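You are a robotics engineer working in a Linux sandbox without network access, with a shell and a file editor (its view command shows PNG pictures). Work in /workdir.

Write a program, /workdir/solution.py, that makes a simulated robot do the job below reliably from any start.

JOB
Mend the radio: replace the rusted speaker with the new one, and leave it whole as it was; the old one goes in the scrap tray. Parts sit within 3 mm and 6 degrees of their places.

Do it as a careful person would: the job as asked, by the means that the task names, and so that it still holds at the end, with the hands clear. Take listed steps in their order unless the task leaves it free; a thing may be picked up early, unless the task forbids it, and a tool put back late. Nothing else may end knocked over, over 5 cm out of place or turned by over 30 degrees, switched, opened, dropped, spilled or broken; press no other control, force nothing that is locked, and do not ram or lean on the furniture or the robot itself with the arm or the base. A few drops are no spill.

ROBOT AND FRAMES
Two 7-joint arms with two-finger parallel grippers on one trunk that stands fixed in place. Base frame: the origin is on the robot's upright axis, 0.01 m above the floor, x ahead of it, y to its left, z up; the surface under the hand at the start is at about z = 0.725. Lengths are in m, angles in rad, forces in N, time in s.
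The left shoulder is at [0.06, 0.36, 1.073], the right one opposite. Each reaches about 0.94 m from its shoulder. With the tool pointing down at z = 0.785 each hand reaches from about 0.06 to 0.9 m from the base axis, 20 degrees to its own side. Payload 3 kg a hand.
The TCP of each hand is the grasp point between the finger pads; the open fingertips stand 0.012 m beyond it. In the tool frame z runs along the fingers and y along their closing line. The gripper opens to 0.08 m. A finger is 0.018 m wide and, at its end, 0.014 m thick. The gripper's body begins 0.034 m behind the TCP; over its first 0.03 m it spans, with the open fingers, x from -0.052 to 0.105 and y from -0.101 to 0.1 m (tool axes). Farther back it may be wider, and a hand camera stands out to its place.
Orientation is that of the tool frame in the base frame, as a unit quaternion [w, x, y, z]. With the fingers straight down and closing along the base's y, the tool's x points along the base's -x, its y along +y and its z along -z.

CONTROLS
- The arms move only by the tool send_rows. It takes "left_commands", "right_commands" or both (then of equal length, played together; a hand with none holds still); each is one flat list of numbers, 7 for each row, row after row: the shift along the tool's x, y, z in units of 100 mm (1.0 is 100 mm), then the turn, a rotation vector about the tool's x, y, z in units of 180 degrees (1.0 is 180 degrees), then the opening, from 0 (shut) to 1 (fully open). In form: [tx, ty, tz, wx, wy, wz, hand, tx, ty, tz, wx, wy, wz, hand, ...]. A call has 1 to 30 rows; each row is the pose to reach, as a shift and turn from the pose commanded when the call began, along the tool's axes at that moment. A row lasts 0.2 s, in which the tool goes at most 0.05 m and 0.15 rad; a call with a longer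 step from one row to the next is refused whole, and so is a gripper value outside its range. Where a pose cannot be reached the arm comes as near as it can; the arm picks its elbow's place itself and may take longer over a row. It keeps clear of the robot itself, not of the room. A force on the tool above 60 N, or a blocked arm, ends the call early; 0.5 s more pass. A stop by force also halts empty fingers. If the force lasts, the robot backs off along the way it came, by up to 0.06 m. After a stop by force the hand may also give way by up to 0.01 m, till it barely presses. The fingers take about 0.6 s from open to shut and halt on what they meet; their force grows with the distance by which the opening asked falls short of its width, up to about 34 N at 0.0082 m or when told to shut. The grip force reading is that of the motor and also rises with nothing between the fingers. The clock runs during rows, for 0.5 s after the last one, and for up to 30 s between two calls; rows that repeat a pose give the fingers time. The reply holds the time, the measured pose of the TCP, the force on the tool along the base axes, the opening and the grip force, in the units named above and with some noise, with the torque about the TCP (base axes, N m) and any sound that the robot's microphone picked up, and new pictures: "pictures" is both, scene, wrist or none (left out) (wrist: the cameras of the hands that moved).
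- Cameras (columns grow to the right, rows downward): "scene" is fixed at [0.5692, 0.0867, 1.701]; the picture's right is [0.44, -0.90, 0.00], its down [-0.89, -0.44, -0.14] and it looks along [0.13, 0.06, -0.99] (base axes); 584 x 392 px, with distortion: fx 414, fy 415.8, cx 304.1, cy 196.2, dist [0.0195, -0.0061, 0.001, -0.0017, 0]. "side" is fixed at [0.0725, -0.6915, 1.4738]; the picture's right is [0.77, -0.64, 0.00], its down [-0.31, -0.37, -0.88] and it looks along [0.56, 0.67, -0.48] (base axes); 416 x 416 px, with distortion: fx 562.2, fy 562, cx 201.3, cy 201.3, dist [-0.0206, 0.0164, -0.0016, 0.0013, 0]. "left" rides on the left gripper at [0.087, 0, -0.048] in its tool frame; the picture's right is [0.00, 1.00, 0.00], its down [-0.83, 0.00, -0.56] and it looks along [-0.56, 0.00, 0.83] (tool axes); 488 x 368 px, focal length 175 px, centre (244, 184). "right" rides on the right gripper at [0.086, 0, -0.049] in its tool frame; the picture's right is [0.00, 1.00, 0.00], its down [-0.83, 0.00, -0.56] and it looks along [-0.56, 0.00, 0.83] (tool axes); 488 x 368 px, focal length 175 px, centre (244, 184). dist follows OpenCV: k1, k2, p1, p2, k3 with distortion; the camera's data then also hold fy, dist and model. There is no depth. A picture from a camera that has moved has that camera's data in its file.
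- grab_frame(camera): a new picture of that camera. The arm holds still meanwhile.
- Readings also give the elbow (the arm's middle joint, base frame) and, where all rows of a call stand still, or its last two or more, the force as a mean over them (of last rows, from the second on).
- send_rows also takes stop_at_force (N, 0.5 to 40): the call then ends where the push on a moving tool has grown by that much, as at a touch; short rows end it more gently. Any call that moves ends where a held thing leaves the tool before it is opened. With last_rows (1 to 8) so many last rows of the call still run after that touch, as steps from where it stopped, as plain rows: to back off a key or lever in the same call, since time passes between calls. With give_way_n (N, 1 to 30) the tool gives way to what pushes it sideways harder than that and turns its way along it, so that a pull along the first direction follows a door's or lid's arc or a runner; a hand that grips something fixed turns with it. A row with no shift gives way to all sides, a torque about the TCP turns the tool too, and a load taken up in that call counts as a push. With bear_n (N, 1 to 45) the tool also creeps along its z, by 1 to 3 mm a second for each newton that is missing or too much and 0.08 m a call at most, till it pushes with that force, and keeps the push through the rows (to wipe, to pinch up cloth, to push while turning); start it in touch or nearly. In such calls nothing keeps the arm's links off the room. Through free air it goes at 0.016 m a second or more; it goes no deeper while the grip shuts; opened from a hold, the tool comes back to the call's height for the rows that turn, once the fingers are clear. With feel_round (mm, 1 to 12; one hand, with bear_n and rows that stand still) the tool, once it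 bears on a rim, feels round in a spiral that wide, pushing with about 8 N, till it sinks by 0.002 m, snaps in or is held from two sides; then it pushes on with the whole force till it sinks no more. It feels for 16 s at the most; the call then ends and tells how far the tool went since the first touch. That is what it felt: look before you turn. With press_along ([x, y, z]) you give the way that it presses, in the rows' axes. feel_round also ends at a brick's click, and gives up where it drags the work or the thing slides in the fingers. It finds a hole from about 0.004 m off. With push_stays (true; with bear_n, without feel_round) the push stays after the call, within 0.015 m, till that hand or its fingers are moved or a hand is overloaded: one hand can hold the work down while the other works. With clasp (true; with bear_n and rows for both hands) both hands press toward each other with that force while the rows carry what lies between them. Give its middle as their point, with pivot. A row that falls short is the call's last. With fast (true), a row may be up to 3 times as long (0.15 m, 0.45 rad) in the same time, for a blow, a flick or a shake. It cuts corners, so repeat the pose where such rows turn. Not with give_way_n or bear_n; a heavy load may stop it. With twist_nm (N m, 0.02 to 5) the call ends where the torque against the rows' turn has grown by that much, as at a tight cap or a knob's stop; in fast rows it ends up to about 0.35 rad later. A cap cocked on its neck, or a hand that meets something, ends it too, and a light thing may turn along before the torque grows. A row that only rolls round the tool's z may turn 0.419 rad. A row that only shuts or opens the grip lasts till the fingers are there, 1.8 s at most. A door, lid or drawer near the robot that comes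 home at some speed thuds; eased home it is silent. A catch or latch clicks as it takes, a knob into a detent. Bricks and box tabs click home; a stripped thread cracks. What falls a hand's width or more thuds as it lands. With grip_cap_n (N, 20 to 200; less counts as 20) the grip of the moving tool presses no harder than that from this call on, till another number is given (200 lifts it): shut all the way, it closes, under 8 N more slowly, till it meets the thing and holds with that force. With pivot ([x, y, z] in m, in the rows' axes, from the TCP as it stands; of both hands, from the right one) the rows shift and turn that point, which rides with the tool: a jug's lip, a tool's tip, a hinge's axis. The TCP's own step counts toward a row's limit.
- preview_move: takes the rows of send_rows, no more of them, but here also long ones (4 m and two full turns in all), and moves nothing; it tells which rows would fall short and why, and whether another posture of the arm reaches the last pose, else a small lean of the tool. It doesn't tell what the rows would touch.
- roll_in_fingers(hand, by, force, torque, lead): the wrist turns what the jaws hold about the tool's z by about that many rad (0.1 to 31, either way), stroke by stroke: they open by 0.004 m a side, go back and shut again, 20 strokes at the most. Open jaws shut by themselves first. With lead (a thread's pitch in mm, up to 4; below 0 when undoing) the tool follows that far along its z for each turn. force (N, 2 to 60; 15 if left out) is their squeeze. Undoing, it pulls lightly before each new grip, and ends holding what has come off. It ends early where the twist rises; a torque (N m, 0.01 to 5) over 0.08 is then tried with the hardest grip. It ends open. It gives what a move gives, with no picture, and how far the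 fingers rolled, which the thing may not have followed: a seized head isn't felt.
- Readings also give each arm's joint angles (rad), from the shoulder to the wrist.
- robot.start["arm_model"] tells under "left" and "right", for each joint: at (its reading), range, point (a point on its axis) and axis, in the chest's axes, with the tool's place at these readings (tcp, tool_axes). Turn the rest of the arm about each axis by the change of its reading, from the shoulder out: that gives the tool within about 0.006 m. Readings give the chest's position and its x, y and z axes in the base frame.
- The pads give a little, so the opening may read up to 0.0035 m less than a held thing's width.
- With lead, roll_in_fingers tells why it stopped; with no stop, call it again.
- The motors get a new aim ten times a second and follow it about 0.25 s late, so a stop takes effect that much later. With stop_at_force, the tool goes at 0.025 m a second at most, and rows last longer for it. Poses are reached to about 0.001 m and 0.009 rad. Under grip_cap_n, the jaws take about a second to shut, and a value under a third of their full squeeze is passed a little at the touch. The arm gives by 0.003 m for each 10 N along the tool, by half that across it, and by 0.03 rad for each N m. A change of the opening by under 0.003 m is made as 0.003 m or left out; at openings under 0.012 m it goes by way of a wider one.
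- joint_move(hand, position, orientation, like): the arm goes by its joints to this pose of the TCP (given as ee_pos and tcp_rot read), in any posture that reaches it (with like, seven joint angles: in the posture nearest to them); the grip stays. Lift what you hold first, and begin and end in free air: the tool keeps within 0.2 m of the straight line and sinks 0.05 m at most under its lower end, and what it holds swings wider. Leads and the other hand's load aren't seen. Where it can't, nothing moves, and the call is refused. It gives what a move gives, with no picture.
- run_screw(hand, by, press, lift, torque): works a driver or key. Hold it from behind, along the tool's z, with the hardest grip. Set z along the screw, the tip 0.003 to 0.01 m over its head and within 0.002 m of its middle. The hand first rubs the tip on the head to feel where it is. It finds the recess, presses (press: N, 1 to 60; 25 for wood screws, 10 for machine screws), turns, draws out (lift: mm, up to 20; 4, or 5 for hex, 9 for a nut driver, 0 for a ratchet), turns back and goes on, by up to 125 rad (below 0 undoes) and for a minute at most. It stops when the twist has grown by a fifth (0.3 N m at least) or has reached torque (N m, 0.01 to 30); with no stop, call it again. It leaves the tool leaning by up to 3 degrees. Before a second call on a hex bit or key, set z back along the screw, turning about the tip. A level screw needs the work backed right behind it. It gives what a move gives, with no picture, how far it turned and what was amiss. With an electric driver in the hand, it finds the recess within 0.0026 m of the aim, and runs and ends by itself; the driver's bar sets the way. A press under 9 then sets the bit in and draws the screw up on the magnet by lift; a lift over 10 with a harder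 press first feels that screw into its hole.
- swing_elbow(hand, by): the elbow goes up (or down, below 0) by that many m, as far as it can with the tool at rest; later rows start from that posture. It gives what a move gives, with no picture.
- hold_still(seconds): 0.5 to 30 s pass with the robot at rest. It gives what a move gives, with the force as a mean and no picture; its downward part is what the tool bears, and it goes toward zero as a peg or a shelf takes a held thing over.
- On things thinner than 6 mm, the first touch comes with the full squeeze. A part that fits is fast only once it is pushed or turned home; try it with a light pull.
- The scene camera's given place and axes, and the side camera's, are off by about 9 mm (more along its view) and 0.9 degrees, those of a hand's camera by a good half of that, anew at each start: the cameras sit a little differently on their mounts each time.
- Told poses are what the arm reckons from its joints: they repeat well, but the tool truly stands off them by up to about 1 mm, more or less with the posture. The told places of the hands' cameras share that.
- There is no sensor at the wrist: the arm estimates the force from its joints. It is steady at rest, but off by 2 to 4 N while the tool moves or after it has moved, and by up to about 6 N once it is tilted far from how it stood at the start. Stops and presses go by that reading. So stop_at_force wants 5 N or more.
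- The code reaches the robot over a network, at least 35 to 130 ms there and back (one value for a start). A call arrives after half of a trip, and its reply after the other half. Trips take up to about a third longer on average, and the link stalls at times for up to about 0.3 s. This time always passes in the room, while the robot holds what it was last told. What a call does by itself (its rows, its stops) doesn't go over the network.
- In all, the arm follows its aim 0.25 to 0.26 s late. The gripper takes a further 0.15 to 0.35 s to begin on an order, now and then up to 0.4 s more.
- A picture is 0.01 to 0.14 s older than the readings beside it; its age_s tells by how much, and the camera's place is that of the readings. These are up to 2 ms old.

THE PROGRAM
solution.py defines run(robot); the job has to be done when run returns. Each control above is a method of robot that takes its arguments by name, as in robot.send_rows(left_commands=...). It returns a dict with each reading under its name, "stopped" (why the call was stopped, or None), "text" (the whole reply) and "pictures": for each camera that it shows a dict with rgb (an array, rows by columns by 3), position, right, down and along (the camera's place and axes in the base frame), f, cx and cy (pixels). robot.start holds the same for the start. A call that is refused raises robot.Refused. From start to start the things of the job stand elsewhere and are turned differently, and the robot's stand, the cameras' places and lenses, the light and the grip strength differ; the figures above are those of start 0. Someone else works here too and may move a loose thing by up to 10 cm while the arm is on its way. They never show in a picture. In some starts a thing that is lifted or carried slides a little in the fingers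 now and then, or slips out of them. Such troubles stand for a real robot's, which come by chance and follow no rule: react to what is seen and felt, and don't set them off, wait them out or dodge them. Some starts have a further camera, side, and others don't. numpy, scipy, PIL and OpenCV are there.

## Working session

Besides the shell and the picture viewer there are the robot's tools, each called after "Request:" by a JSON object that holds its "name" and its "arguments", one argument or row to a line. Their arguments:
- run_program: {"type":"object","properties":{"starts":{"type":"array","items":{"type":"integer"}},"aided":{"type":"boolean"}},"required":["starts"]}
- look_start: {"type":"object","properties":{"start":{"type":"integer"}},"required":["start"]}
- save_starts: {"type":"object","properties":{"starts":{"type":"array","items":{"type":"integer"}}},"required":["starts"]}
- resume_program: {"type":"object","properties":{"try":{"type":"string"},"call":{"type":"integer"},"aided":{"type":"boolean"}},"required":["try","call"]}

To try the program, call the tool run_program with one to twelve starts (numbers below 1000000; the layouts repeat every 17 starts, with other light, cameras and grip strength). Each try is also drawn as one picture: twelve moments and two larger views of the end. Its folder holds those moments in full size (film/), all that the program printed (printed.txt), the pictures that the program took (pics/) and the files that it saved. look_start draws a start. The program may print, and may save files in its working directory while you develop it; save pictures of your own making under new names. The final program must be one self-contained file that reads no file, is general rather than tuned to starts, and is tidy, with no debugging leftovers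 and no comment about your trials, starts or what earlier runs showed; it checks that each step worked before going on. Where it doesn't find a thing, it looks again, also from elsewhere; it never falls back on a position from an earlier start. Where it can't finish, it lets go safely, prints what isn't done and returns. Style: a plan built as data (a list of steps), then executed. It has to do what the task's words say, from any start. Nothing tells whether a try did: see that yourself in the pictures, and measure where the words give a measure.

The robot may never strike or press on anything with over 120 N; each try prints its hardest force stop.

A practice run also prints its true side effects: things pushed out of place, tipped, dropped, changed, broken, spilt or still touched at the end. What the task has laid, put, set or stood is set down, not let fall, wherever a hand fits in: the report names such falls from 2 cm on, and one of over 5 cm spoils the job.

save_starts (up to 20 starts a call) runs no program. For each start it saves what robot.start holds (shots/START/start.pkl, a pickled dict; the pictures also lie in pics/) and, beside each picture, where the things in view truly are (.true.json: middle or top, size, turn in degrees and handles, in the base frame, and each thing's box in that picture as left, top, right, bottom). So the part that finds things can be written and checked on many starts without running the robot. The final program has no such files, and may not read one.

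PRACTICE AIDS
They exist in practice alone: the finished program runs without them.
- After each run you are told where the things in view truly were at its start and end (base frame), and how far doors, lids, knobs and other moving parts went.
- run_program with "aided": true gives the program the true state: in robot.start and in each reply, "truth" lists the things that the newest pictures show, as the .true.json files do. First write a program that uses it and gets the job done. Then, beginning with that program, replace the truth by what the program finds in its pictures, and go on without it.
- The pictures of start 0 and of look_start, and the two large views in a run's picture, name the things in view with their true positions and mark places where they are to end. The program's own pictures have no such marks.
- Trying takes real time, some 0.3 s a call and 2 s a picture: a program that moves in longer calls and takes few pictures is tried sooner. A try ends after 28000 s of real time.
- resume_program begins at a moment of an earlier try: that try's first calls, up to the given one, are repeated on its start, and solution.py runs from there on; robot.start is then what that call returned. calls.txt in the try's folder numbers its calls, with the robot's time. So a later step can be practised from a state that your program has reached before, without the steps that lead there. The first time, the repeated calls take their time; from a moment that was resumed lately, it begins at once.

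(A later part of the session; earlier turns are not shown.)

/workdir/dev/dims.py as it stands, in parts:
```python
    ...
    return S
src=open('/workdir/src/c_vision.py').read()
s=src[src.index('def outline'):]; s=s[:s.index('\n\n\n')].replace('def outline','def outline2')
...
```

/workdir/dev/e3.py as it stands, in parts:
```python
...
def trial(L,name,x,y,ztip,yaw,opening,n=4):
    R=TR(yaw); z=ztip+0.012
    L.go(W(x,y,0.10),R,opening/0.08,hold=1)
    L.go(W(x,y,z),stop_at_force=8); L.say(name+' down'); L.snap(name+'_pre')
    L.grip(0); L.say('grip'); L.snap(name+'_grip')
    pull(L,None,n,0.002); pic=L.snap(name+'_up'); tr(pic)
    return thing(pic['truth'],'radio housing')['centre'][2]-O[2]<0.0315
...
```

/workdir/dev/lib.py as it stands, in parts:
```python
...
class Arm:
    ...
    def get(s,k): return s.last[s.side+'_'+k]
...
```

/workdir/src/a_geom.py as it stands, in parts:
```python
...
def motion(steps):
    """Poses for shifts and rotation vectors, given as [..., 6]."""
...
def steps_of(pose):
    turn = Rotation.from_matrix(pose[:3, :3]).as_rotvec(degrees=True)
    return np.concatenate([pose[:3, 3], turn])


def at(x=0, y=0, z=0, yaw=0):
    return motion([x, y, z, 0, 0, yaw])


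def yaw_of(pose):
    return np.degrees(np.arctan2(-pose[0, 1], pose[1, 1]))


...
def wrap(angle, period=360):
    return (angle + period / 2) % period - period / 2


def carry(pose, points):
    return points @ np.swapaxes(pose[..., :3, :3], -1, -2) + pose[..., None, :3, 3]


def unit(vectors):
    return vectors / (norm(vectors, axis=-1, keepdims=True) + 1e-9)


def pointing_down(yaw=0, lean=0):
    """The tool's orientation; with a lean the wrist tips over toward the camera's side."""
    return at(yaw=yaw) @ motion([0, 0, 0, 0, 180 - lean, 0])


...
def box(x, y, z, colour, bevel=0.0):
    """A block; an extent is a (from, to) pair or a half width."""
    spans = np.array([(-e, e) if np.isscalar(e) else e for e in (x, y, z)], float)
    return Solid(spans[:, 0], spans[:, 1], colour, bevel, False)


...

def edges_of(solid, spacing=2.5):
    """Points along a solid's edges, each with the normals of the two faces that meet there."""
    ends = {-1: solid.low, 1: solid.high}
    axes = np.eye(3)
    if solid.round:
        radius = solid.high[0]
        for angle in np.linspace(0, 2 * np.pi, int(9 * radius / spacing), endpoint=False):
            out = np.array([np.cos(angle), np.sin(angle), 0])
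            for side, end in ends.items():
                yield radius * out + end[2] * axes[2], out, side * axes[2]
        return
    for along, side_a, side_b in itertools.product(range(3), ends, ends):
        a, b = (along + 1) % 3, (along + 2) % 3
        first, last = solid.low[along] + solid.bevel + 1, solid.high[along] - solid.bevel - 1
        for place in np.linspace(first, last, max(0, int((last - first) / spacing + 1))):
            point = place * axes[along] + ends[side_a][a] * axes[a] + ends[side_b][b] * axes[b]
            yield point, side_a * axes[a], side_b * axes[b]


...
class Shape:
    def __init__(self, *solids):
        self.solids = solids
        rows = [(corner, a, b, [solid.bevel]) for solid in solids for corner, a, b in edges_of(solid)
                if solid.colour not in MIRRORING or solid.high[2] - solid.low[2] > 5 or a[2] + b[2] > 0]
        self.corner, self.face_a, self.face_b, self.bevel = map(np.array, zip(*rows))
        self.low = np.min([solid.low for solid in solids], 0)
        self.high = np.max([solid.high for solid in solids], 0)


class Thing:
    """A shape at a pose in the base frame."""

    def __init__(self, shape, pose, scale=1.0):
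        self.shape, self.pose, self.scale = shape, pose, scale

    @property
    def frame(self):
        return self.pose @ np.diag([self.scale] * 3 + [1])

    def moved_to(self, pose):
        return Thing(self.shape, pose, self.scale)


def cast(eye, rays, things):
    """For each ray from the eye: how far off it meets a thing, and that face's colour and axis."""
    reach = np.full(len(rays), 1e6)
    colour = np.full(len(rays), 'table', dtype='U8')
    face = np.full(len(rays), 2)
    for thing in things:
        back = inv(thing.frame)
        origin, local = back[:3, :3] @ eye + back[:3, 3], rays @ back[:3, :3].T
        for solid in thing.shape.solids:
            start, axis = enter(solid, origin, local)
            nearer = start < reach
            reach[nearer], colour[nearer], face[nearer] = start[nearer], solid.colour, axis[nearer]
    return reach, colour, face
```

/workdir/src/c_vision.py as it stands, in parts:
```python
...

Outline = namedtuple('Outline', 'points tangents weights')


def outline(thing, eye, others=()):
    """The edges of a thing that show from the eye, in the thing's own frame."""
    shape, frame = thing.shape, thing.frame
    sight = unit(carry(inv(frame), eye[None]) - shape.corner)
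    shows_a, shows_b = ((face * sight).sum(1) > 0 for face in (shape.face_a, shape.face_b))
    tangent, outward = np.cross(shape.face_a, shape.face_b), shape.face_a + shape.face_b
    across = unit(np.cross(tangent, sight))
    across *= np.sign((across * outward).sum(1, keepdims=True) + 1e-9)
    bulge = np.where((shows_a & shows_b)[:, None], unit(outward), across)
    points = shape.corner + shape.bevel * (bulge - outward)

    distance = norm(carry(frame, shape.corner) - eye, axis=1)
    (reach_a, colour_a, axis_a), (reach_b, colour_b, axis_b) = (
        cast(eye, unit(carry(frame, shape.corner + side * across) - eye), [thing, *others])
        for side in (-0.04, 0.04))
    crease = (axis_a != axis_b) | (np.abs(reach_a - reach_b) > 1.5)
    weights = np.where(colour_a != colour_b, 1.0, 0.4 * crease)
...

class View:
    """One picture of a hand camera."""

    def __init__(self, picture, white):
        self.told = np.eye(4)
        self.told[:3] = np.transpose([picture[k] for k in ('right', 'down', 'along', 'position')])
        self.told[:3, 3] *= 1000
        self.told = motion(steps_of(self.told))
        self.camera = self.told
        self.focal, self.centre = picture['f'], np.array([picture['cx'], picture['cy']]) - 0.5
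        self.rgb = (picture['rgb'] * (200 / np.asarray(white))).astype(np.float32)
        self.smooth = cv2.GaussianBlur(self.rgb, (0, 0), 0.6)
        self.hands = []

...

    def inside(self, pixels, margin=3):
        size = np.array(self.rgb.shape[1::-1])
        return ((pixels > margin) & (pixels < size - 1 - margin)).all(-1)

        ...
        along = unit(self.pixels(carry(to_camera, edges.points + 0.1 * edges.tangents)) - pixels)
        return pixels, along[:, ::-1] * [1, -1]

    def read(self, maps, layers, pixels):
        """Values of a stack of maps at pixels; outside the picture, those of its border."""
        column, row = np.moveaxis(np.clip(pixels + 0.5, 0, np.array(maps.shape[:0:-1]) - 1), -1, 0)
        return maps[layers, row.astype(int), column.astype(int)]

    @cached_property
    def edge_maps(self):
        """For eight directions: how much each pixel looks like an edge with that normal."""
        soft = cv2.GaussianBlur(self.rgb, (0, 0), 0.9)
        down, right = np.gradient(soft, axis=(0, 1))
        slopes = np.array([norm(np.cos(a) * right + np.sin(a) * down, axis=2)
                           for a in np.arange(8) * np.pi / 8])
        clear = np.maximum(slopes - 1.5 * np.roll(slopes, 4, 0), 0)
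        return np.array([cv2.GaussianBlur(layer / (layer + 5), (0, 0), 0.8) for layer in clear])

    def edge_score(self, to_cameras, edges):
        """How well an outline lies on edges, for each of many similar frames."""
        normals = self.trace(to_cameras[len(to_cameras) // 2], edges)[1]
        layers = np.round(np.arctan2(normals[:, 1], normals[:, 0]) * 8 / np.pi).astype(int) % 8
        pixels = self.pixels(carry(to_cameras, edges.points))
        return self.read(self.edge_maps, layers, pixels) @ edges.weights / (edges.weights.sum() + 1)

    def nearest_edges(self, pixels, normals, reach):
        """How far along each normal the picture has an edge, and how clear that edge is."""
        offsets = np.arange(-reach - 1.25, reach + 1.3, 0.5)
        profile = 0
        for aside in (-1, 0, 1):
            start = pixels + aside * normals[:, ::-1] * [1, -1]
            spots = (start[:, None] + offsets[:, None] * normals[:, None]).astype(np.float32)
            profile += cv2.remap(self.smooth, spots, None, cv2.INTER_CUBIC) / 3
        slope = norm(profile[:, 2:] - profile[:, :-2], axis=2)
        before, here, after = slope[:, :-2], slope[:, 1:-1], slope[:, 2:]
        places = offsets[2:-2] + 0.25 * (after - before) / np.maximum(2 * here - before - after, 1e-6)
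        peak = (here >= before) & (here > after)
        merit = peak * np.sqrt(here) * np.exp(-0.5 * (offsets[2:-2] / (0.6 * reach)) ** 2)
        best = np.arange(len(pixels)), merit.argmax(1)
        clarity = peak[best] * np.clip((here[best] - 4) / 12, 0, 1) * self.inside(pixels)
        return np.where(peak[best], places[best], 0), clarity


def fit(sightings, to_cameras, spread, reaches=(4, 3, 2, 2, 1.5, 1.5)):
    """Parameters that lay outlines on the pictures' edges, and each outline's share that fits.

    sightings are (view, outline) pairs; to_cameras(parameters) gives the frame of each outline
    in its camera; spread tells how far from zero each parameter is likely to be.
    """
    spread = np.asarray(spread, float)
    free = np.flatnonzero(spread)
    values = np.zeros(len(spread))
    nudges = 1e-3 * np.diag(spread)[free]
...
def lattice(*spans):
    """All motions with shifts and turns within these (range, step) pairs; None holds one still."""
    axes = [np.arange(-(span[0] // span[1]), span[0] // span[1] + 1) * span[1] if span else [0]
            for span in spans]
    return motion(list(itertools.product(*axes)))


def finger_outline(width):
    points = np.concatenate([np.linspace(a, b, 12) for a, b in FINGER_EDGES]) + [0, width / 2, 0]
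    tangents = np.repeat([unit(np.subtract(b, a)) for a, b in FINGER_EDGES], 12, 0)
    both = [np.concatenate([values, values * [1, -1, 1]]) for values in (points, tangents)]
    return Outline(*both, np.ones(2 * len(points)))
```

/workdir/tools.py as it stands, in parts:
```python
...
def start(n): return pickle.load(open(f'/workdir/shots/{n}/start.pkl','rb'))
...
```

```bash
cd /workdir/src
python3 - <<'EOF'
s=open('a_geom.py').read()
a=s.index('class Thing:'); b=s.index('def cast(')
s=s[:a]+'''class Thing:
    """A shape that lies in the room, or rides on a carrier: an arm or another thing."""

    def __init__(self, shape, pose, scale=1.0, name=''):
        self.shape, self.offset, self.scale, self.name = shape, pose, scale, name
        self.carrier = None
        self.lost = False
        self.sightings = []  # since it was last touched

    @property
    def pose(self):
        return self.carrier.pose @ self.offset if self.carrier else self.offset

    @property
    def frame(self):
        return self.pose @ np.diag([self.scale] * 3 + [1])

    @property
    def points(self):
        return carry(self.frame, self.shape.corner[::3])

    def put(self, pose, carrier=None):
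        self.carrier = carrier
        self.offset = inv(carrier.pose) @ pose if carrier else pose

    def moved_to(self, pose):
        return Thing(self.shape, pose, self.scale, self.name)


'''+s[b:]
s=s.replace('''def yaw_of(pose):''','''def raised(pose, height):
    return at(z=height) @ pose


def between(first, last, share):
    pose = first @ motion(share * steps_of(inv(first) @ last))
    return pose


def level(pose, z):
    return at(*pose[:2, 3], z, yaw_of(pose))


def apart(first, last):
    """The distance and the angle between two poses."""
    steps = steps_of(inv(first) @ last)
    return norm(steps[:3]), norm(steps[3:])


def yaw_of(pose):''').replace('''    pose = first @ motion(share * steps_of(inv(first) @ last))
    return pose
''','''    return first @ motion(share * steps_of(inv(first) @ last))
''')
s=s.replace('''        self.high = np.max([solid.high for solid in solids], 0)
''','''        self.high = np.max([solid.high for solid in solids], 0)
        self.colour, self.round = solids[0].colour, solids[0].round
''')
s=s.replace('''def edges_of(''','''def corners_of(block):
    return np.array(list(itertools.product(*zip(block.low, block.high))))


def edges_of(''')
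open('a_geom.py','w').write(s)

s=open('c_vision.py').read()
s=s.replace('''Outline = namedtuple('Outline', 'points tangents weights')
''','''Outline = namedtuple('Outline', 'points tangents weights')
Patches = namedtuple('Patches', 'points colours weights')

# Hue and its tolerance, range of saturation, range of brightness; the fingers count as white.
COLOURS = {
    'table': (206, 26, (0.19, 0.52), (0.25, 0.9)),
    'blue': (222, 25, (0.5, 1), (0.15, 1)),
    'orange': (19, 11, (0.5, 1), (0.55, 2)),
    'red': (0, 13, (0.55, 1), (0.2, 0.9)),
    'rust': (20, 15, (0.3, 0.9), (0.12, 0.75)),
    'brass': (44, 16, (0.22, 0.8), (0.2, 2)),
    'green': (130, 38, (0.3, 1), (0.1, 1)),
    'silver': (0, 180, (0, 0.2), (0.55, 2)),
    'grey': (0, 180, (0, 0.17), (0.12, 0.75)),
    'black': (0, 180, (0, 0.35), (0, 0.45)),
    'any': (0, 180, (0, 1), (0, 2)),
}
LAYER = {colour: layer for layer, colour in enumerate(COLOURS)}
''')
s=s.replace('''class View:''','''def patches(thing, eye, others=()):
    """Spots on a thing, which should have its colours, and spots round it, which should not."""
    shape = thing.shape
    spots = np.random.default_rng(0).uniform(shape.low - [7, 7, 0], shape.high + [7, 7, 0], (200, 3))
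    sight = carry(thing.frame, spots) - eye
    reach, colours, _ = cast(eye, unit(sight), [thing])
    on = colours != 'table'
    reach, colours = np.where(on, reach, norm(sight, axis=1)), np.where(on, colours, shape.colour)
    shown = reach < cast(eye, unit(sight), others)[0] + 1
    weights = np.where(on, 1 / max((on & shown).sum(), 1), -0.5 / max((~on & shown).sum(), 1))
    points = carry(inv(thing.frame), eye + reach[:, None] * unit(sight))
    return Patches(points[shown], [LAYER[colour] for colour in colours[shown]], weights[shown])


class View:''')
a=s.index("    def __init__(self, picture, white):"); b=s.index("    @property\n    def eye")
s=s[:a]+'''    def __init__(self, picture, lens, hands=()):
        self.lens, self.hands, self.told = lens, list(hands), told_pose(picture)
        self.focal, self.centre = picture['f'], np.array([picture['cx'], picture['cy']]) - 0.5
        self.rgb = (picture['rgb'] * (200 / lens.white)).astype(np.float32)
        self.smooth = cv2.GaussianBlur(self.rgb, (0, 0), 0.6)

    @property
    def camera(self):
        return self.told @ self.lens.error

    @property
    def tool(self):
        return self.told @ inv(self.lens.mount)

'''+s[b:]
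s=s.replace('''class View:''','''def told_pose(picture):
    pose = np.eye(4)
    pose[:3] = np.transpose([picture[key] for key in ('right', 'down', 'along', 'position')])
    return motion(steps_of(pose) * [1000, 1000, 1000, 1, 1, 1])


class Lens:
    """A hand camera: its told place on the tool, how far it is off that, and its white."""

    def __init__(self, mount):
        self.mount, self.error, self.white = mount, np.eye(4), np.full(3, 200.0)


class View:''')
s=s.replace('''    def inside(self''','''    def project(self, points):
        return self.pixels(carry(inv(self.camera), points))

    def inside(self''')
s=s.replace('''    def nearest_edges(self''','''    @cached_property
    def colour_maps(self):
        """For each colour: 1 where it shows, 0 where another does, a little where nothing does."""
        hue, saturation, value = cv2.split(cv2.cvtColor(self.smooth / 200, cv2.COLOR_RGB2HSV))
        maps = np.float32([(np.abs(wrap(hue - middle)) <= tolerance) & (pale <= saturation)
                           & (saturation <= rich) & (dark <= value) & (value <= bright)
                           for middle, tolerance, (pale, rich), (dark, bright) in COLOURS.values()])
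        hidden = np.ones(hue.shape, np.uint8)
        hidden[1:-1, 1:-1] = 0
        for finger in self.hands[:2]:
            for solid in finger.shape.solids:
                corners = self.project(carry(finger.frame, corners_of(solid)))
                cv2.fillConvexPoly(hidden, cv2.convexHull(corners.astype(np.int32)), 1)
        maps[:, hidden > 0] = 0.3
        return maps

    def colour_at(self, colour, points):
        return self.read(self.colour_maps, LAYER[colour], self.project(points))

    def colour_score(self, to_cameras, spots):
        pixels = self.pixels(carry(to_cameras, spots.points))
        return self.read(self.colour_maps, spots.colours, pixels) @ spots.weights

    def nearest_edges(self''')
s+='''def scores(view, thing, others, poses):
    """How well a thing would match the picture at each of many poses near its own."""
    frames = inv(view.camera) @ poses @ inv(thing.pose) @ thing.frame
    edges, spots = outline(thing, view.eye, others), patches(thing, view.eye, others)
    edges = Outline(*(values[::len(values) // 150 + 1] for values in edges))
    return view.edge_score(frames, edges) + 0.6 * view.colour_score(frames, spots)


Match = namedtuple('Match', 'pose edges colours sighting')


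def refine(view, thing, others, pivot, spread, earlier=()):
    """Fits a thing's pose, turning it about the pivot, and tells how well it then matches."""
    sighting = view, outline(thing, view.eye, others)
    sightings = [sighting, *earlier]

    def to_cameras(steps):
        frame = pivot @ motion(steps) @ inv(pivot) @ thing.frame
        return [inv(seen.camera) @ frame for seen, _ in sightings]

    steps, shares = fit(sightings, to_cameras, spread)
    colours = view.colour_score(to_cameras(steps)[0], patches(thing, view.eye, others))
    return Match(pivot @ motion(steps) @ inv(pivot) @ thing.pose, shares[0], colours, sighting)


def match(view, thing, others, pivot, motions, spread):
    """The best match of a thing among these motions about the pivot, refined."""
    poses = pivot @ motions @ inv(pivot) @ thing.pose
    best = scores(view, thing, others, poses).argmax()
    return refine(view, thing.moved_to(poses[best]), others, pivot @ motions[best], spread)


def believable(found):
    return found.edges > 0.45 and found.colours > 0.25


'''
s=s.replace("reaches=(4, 3, 2, 2, 1.5, 1.5)","reaches=(3, 2.5, 2, 2, 1.5, 1.5)")
open('c_vision.py','w').write(s)
EOF
cat > d_arm.py <<'EOF'
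# ---------------------------------------------------------------- arms

class Trouble(Exception):
    """Something did not go as planned; the step may be tried again."""


def fingertip_depth(lean):
    """How far below the TCP the fingers end."""
    return 12 * np.cos(np.radians(lean)) + 9 * abs(np.sin(np.radians(lean)))


def hand_points(opening):
    """Points on the underside of a hand, in the tool's frame."""
    finger = [(1, 12), (7, 12), (13, 12), (18, -12), (25, -21)]
    points = [(x, side * (opening / 2 + y), z)
              for x in (-9, 0, 9) for side in (1, -1) for y, z in finger]
    points += [(x, y, -34) for x in range(-50, 110, 14) for y in range(-98, 99, 14)
               if abs(x) < 40 or abs(y) < 45]
    return np.array(points)


class Arm:
    def __init__(self, robot, side):
        self.robot, self.side = robot, side
        self.sign = 1 if side == 'left' else -1
        self.shoulder = 1000 * np.array(robot.start['chest position']) + [60, 360 * self.sign, 0]
        self.heard = ''
        self.read(robot.start)
        self.aim, self.opening = self.pose, self.width
        self.lens = None

    def read(self, reply):
        w, x, y, z = reply[self.side + '_tcp_rot']
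        turn = Rotation.from_quat([x, y, z, w]).as_rotvec(degrees=True)
        self.pose = motion([*1000 * np.array(reply[self.side + '_ee_pos']), *turn])
        self.push = reply[self.side + '_wrist_force'][2]
        self.width = 1000 * reply[self.side + '_grip_width']

    def spare_reach(self, tool):
        """How much farther the wrist could stretch with the tool at this pose."""
        to_shoulder = self.shoulder - (tool[:3, 3] - 207 * tool[:3, 2])
        along = to_shoulder @ tool[:3, 2]
        return 719 - np.hypot(norm(to_shoulder - along * tool[:3, 2]) - 88, along)

    def within_reach(self, tool):
        """This pose, drawn toward the shoulder as far as is needed."""
        while self.spare_reach(tool) < 25:
            tool = at(*10 * unit(self.shoulder[:2] - tool[:2, 3])) @ tool
        return tool

    def fingers(self, tool):
        return [Thing(FINGER, tool @ at(yaw=turn) @ at(y=self.width / 2)) for turn in (0, 180)]

    def move(self, *waypoints, opening=None, step=45, touch=None, rest=0):
        """Goes through the waypoints; tells whether a touch of that force ended the move."""
        if opening is not None:
            self.opening = min(opening, 80)
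        poses = []
        for first, last in zip((self.aim, *waypoints), waypoints):
            distance, angle = apart(first, last)
            count = int(max(distance / step, angle / 8)) + 1
            poses += [between(first, last, row / count) for row in range(1, count + 1)]
        poses += poses[-1:] * rest
        return any(self.send(poses[row:row + 30], touch) for row in range(0, len(poses), 30))

    def send(self, poses, touch):
        rows = [[*steps_of(inv(self.aim) @ pose) / [100, 100, 100, 180, 180, 180],
                 np.clip(self.opening / 80, 0, 1)] for pose in poses]
        options = {self.side + '_commands': np.ravel(rows).tolist()}
        if touch:
            options['stop_at_force'] = touch
        reply = self.robot.send_rows(**options)
        self.read(reply)
        self.heard += ''.join(line for line in reply['text'].splitlines() if 'heard' in line)
        stop = reply['stopped']
        if not stop and 'out of reach' not in reply['text']:
            self.aim = poses[-1]
            return False
        if touch and stop and 'as much as was asked' in stop:
            self.aim = raised(poses[-1], self.pose[2, 3] - poses[-1][2, 3])
            return True
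        self.aim = self.pose
        raise Trouble(stop or f'the {self.side} hand fell short of its aim')

    def rise(self, height, **options):
        return self.move(raised(self.aim, height), **options)

    def open_to(self, opening):
        self.move(self.aim, opening=opening, rest=1)

    def settle(self, goal, tolerance=0.3):
        """Trims away what the joints' friction has left between the tool and its goal."""
        for _ in range(5):
            error = steps_of(inv(self.pose) @ goal)
            if norm(error * [1, 1, 0.3, 0.5, 0.5, 1]) < tolerance:
                break
            self.move(self.aim @ motion(0.7 * error))


EOF
cat > e_bench.py <<'EOF'
# ---------------------------------------------------------------- the bench as seen

class Bench:
    """What lies where, and the ways of finding that out."""

    CELL = 4
    AREA = np.stack(np.meshgrid(np.arange(300, 1100, CELL), np.arange(-600, 1000, CELL),
                                indexing='ij'), -1)

    def __init__(self, robot):
        self.robot = robot
        self.left, self.right = Arm(robot, 'left'), Arm(robot, 'right')
        self.table = TABLE_HEIGHT
        self.bare = np.zeros(self.AREA.shape[:2], bool)
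        self.things = {}
        self.snapped = [name for name, part in PARTS.items() if part.hold]
        self.radio = self.tray = None

    # -- the model

    def home(self, name):
        """The pose of a part in the radio's frame."""
        return at(0, *np.multiply(PARTS[name].home, self.radio.scale))

    def assembly(self):
        """The shape of the housing with the parts that are snapped onto it."""
        solids = list(HOUSING.solids)
        for name in self.snapped:
            shift = [0, *PARTS[name].home]
            solids += [solid._replace(low=solid.low + shift, high=solid.high + shift)
                       for solid in PARTS[name].shape.solids]
        return Shape(*solids)

    def others(self, *left_out):
        return [thing for thing in self.things.values()
                if thing not in left_out and not thing.lost and thing.name not in self.snapped]

    def standing(self, *left_out):
        """The things on the table, without those left out and whatever rides on them or an arm."""
        away = [*left_out, self.held_by(self.left), self.held_by(self.right)]
        return [thing for thing in self.others(*away) if not (thing.carrier and thing.carrier in away)]

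    def held_by(self, arm):
        return next((thing for thing in self.things.values() if thing.carrier is arm), None)

    def cells(self, points):
        index = np.round((points[..., :2] - self.AREA[0, 0]) / self.CELL).astype(int)
        return tuple(np.moveaxis(np.clip(index, 0, np.array(self.bare.shape) - 1), -1, 0))

    def plane(self, height=0):
        return np.dstack([self.AREA, np.full(self.bare.shape, self.table + height)])

    def relief(self, things):
        """A map of how high these things stand above the table."""
        heights = np.zeros(self.bare.shape, np.float32)
        blocks = [carry(thing.frame, corners_of(solid)) for thing in things
                  for solid in thing.shape.solids]
        for corners in sorted(blocks, key=lambda corners: corners[:, 2].max()):
            hull = cv2.convexHull(np.int32(np.transpose(self.cells(corners)[::-1])))
            cv2.fillConvexPoly(heights, hull, corners[:, 2].max() - self.table)
        return heights

    def blobs(self, mask, smallest):
        """The connected areas of a map that cover so many square millimetres, largest first."""
        _, labels, stats, _ = cv2.connectedComponentsWithStats(np.uint8(mask))
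        areas = stats[:, cv2.CC_STAT_AREA] * self.CELL ** 2
        return [self.AREA[labels == k] for k in np.argsort(-areas) if k and areas[k] >= smallest]

    # -- getting about

    def travel(self, arm, goal, opening=None):
        """Takes a hand to a pose, over whatever stands between."""
        held = self.held_by(arm)
        points = hand_points(max(arm.width, opening or 0))
        if held:
            points = np.concatenate([points, carry(inv(arm.pose), held.points)])
        relief = cv2.dilate(self.relief(self.standing()), np.ones((9, 9))) + self.table
        cruise = -np.inf
        for share in np.linspace(0, 1, 30):
            tool = between(arm.aim, goal, share)
            swept = carry(tool, points)
            cruise = max(cruise, tool[2, 3] + 15 + (relief[self.cells(swept)] - swept[:, 2]).max())
        way = [raised(pose, cruise - pose[2, 3]) for pose in (arm.aim, goal) if pose[2, 3] < cruise]
        arm.move(*way, goal, opening=opening, step=30 if held else 45, rest=1)
        if apart(arm.pose, goal)[0] > 4:
            arm.aim = arm.pose
            arm.move(goal, rest=1)

    def stand_by(self, arm):
        goal = at(480, 400 * arm.sign, self.table + 220) @ pointing_down(-45 * arm.sign)
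        if apart(arm.aim, goal)[0] > 20:
            arm.move(raised(arm.aim, max(0, self.table + 140 - arm.aim[2, 3])), goal)

    def look(self, arm):
        picture = self.robot.grab_frame(camera=arm.side)['pictures'][arm.side]
        if not arm.lens:
            self.measure_lens(arm, picture)
        view = View(picture, arm.lens)
        other = self.right if arm is self.left else self.left
        view.hands = arm.fingers(view.tool) + other.fingers(other.pose)
        view.width = arm.width
        self.bare |= view.colour_at('table', self.plane()) == 1
        return view

    def look_at(self, arm, target, distance, yaw=0, elevation=88):
        """A picture from that far off the target, looking toward yaw and down by the elevation."""
        tool = pointing_down(yaw, CAMERA_ELEVATION - elevation)
        down = np.radians(elevation)
        eye = target + at(yaw=yaw)[:3, :3] @ [-np.cos(down), 0, np.sin(down)] * distance
        goal = arm.within_reach(at(*eye - tool[:3, :3] @ CAMERA_PLACE) @ tool)
        self.travel(arm, goal, None if self.held_by(arm) else 80)
        return self.look(arm)

    # -- calibration

    def measure_lens(self, arm, picture):
        """Finds from the fingers in its picture how a camera sits, and what it shows as white."""
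        lens = Lens(inv(arm.pose) @ told_pose(picture))
        view, edges = View(picture, lens), finger_outline(arm.width)
        frames = lattice((15, 1), (15, 1), (27, 1.5), None, None, None) @ inv(lens.mount)
        frame = frames[view.edge_score(frames, edges).argmax()]
        steps, (share,) = fit([(view, edges)], lambda steps: [motion(steps) @ frame],
                              (3, 3, 3, 0, 0.5, 0.5))
        if share < 0.6:
            raise Trouble(f'the {arm.side} fingers do not show in their camera')
        lens.error = inv(motion(steps) @ frame @ lens.mount)
        spots = [(9, side * (arm.width / 2 + y), z) for side in (1, -1) for y, z in FINGER_WHITE]
        columns, rows = np.round(view.project(carry(view.tool, np.array(spots)))).astype(int).T
        lens.white = np.median(picture['rgb'][rows, columns], 0)
        arm.lens = lens

    def measure_radio(self, directions):
        """Fits the radio's pose and size, and the left camera's seat, to views from all round."""
        radio, lens, views = self.radio, self.left.lens, []
        for yaw, elevation in directions:
            middle = (radio.pose @ at(0, 10, 40))[:3, 3]
            view = self.look_at(self.left, middle, 150, yaw_of(radio.pose) + yaw, elevation)
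            views.append(view)
        poses = radio.pose @ lattice((6, 1.5), (6, 1.5), (18, 2), None, None, (2, 2))
        trials = [Thing(radio.shape, radio.pose, radio.scale * k) for k in (0.94, 0.97, 1, 1.03, 1.06)]
        merit = [sum(scores(view, trial, view.hands, poses) for view in views) for trial in trials]
        size, place = np.unravel_index(np.argmax(merit), np.shape(merit))
        radio.scale = trials[size].scale
        radio.put(poses[place])

        def to_cameras(steps):
            error = lens.error @ motion(steps[:6])
            frame = radio.pose @ motion(steps[6:12]) @ np.diag([radio.scale + steps[12]] * 3 + [1])
            return ([inv(view.told @ error) @ frame for view in views]
                    + [inv(lens.mount @ error)] * len(views))

        for _ in range(2):
            holder = self.things.get('holder') or Thing(HOLDER, radio.pose, radio.scale)
            radio.sightings = [(view, outline(radio, view.eye, [holder, *view.hands])) for view in views]
            fingers = [(view, finger_outline(view.width)) for view in views]
            steps, shares = fit(radio.sightings + fingers, to_cameras,
                                (2, 2, 2, 0.7, 0.7, 0.7, 3, 3, 3, 0, 0, 2, 0.03))
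            lens.error = lens.error @ motion(steps[:6])
            radio.put(radio.pose @ motion(steps[6:12]))
            radio.scale += steps[12]
        if np.mean(shares[:len(views)]) < 0.45:
            raise Trouble('the radio does not look as it should')

    # -- finding things

    def spot(self, thing, view, poses):
        """The best match of a thing in a picture among widely spread poses, or None."""
        above = thing.moved_to(np.eye(4))
        spots = patches(above, np.array([0, 0, 1e4]))
        merit = np.concatenate([view.colour_score(inv(view.camera) @ some @ above.frame, spots)
                                for some in np.array_split(poses, len(poses) // 4000 + 1)])
        others, found = self.others(thing) + view.hands, []
        near = lattice((8, 1.6), (8, 1.6), None, None, None, None if thing.shape.round else (8, 2))
        while len(found) < 6 and merit.max(initial=0) > 0.35:
            pose = poses[merit.argmax()]
            found.append(match(view, thing.moved_to(pose), others, pose, near, (3, 3, 1, 0, 0, 3)))
            alike = (norm(poses[:, :3, 3] - pose[:3, 3], axis=1) < 20) & (poses[:, :3, 1] @ pose[:3, 1] > 0.9)
            merit[alike] = 0
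        return max(filter(believable, found), key=lambda one: one.edges + one.colours, default=None)

    def likely_poses(self, view, colour, height, yaws, floor=0):
        """Upright poses wherever that colour shows at that height over the table."""
        top = cv2.morphologyEx(np.uint8(self.bare), cv2.MORPH_CLOSE, np.ones((50, 50))) > 0
        shows = (view.colour_at(colour, self.plane(height)) == 1) & top
        shows &= norm(self.AREA - view.eye[:2], axis=2) < 1.1 * (view.eye[2] - self.table)
        steps = [(x, y, self.table + floor, 0, 0, yaw)
                 for x, y in self.AREA[::2, ::2][shows[::2, ::2]] for yaw in yaws]
        return motion(steps) if steps else np.zeros((0, 4, 4))

    def spot_radio(self, view):
        poses = self.likely_poses(view, 'orange', 62, range(0, 360, 10), floor=8) @ at(y=-35)
        trials = [Thing(self.assembly(), np.eye(4), size, 'radio') for size in (0.88, 0.96, 1.04, 1.12)]
        found = [(self.spot(trial, view, poses), trial) for trial in trials]
        found = [(one.edges + one.colours, trial.moved_to(one.pose)) for one, trial in found if one]
        return max(found, key=lambda pair: pair[0], default=(0, None))

    def spot_tray(self, view):
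        """Notes where the tray is, if the picture shows it whole."""
        red = np.uint8(view.colour_at('red', self.plane(TRAY_RIM)) == 1)
        for blob in self.blobs(cv2.morphologyEx(red, cv2.MORPH_CLOSE, np.ones((3, 3))), 4000):
            (x, y), sides, yaw = cv2.minAreaRect(np.float32(blob))
            if min(sides) > 65 and max(sides) < 150:
                a, b = np.divide(sides, 2) + 2
                walls = [box(a, (b - 4, b), (0, TRAY_RIM), 'red'), box(a, (-b, 4 - b), (0, TRAY_RIM), 'red'),
                         box((a - 4, a), b, (0, TRAY_RIM), 'red'), box((-a, 4 - a), b, (0, TRAY_RIM), 'red')]
                shape = Shape(box(a, b, (0, TRAY_FLOOR), 'red'), *walls)
                self.things['tray'] = self.tray = Thing(shape, at(x, y, self.table, yaw), name='tray')
                return True
        return False

    def lookouts(self, near):
        """Views from above: first of a place, then of the table round it."""
        places = sorted(LOOKOUTS, key=lambda place: norm(place - near[:2]))
        for x, y in [near[:2], *places]:
            yield self.look_at(self.left, np.array([x, y, self.table]), 230)

    def find_tray(self):
        if not any(self.spot_tray(view) for view in self.lookouts(self.tray.pose[:3, 3])):
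            raise Trouble('the scrap tray is not to be seen')

    def find(self, thing):
        """Searches the table for a thing that is not where it was."""
        thing.lost = True
        self.stand_by(self.right)
        yaws = yaw_of(thing.pose) + np.arange(0, 1 if thing.shape.round else 360, 10)
        for view in self.lookouts(thing.pose[:3, 3]):
            colour = cast(np.array([0, 0, 1e4]), np.array([[0, 0, -1]]), [thing.moved_to(np.eye(4))])[1][0]
            colour = thing.shape.colour if colour == 'any' else colour
            poses = self.likely_poses(view, colour, thing.shape.high[2] / 2, yaws)
            found = self.spot(thing, view, poses)
            if found:
                thing.put(level(found.pose, self.table))
                thing.lost, thing.sightings = False, []
                return
        raise Trouble(f'the {thing.name} is not to be seen')

    def track(self, thing, view, leeway=12):
        """Updates the pose of a resting thing from a picture; tells whether it was there."""
        others = self.others(thing) + view.hands
        turn = None if thing.shape.round else (leeway / 2, 1.5)
        spread = (3, 3, 0.15, 0, 0, 0 if thing.shape.round else 3)
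        found = match(view, thing, others, thing.pose,
                      lattice((leeway, 1.5), (leeway, 1.5), None, None, None, turn), spread)
        if not believable(found):
            return False
        if max(apart(found.pose, thing.pose)) > 1.5:
            thing.sightings = []
        found = refine(view, thing.moved_to(found.pose), others, found.pose, spread, thing.sightings)
        thing.sightings = [found.sighting, *thing.sightings[:2]]
        thing.put(raised(found.pose, thing.pose[2, 3] - found.pose[2, 3]), thing.carrier)
        return True

    def track_held(self, arm, view):
        """Updates how a thing lies in the fingers from a picture."""
        thing = self.held_by(arm)
        seen, others = thing.moved_to(view.tool @ thing.offset), self.standing() + view.hands
        found = match(view, seen, others, view.tool,
                      lattice((10, 1.25), None, (10, 1.25), None, (16, 2), None), (3, 0.3, 3, 0.2, 4, 0.5))
        if not believable(found):
            raise Trouble(f'the {thing.name} does not lie in the fingers as it should')
        slide, turn = apart(inv(found.pose) @ view.tool, inv(thing.offset))
        if slide < 1.5 and turn < 1.5:
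            found = refine(view, seen, others, view.tool, (0.4, 0.3, 0.2, 0.1, 0.2, 0.5))
        thing.offset = inv(view.tool) @ found.pose


EOF
```

```text
(no output)
```

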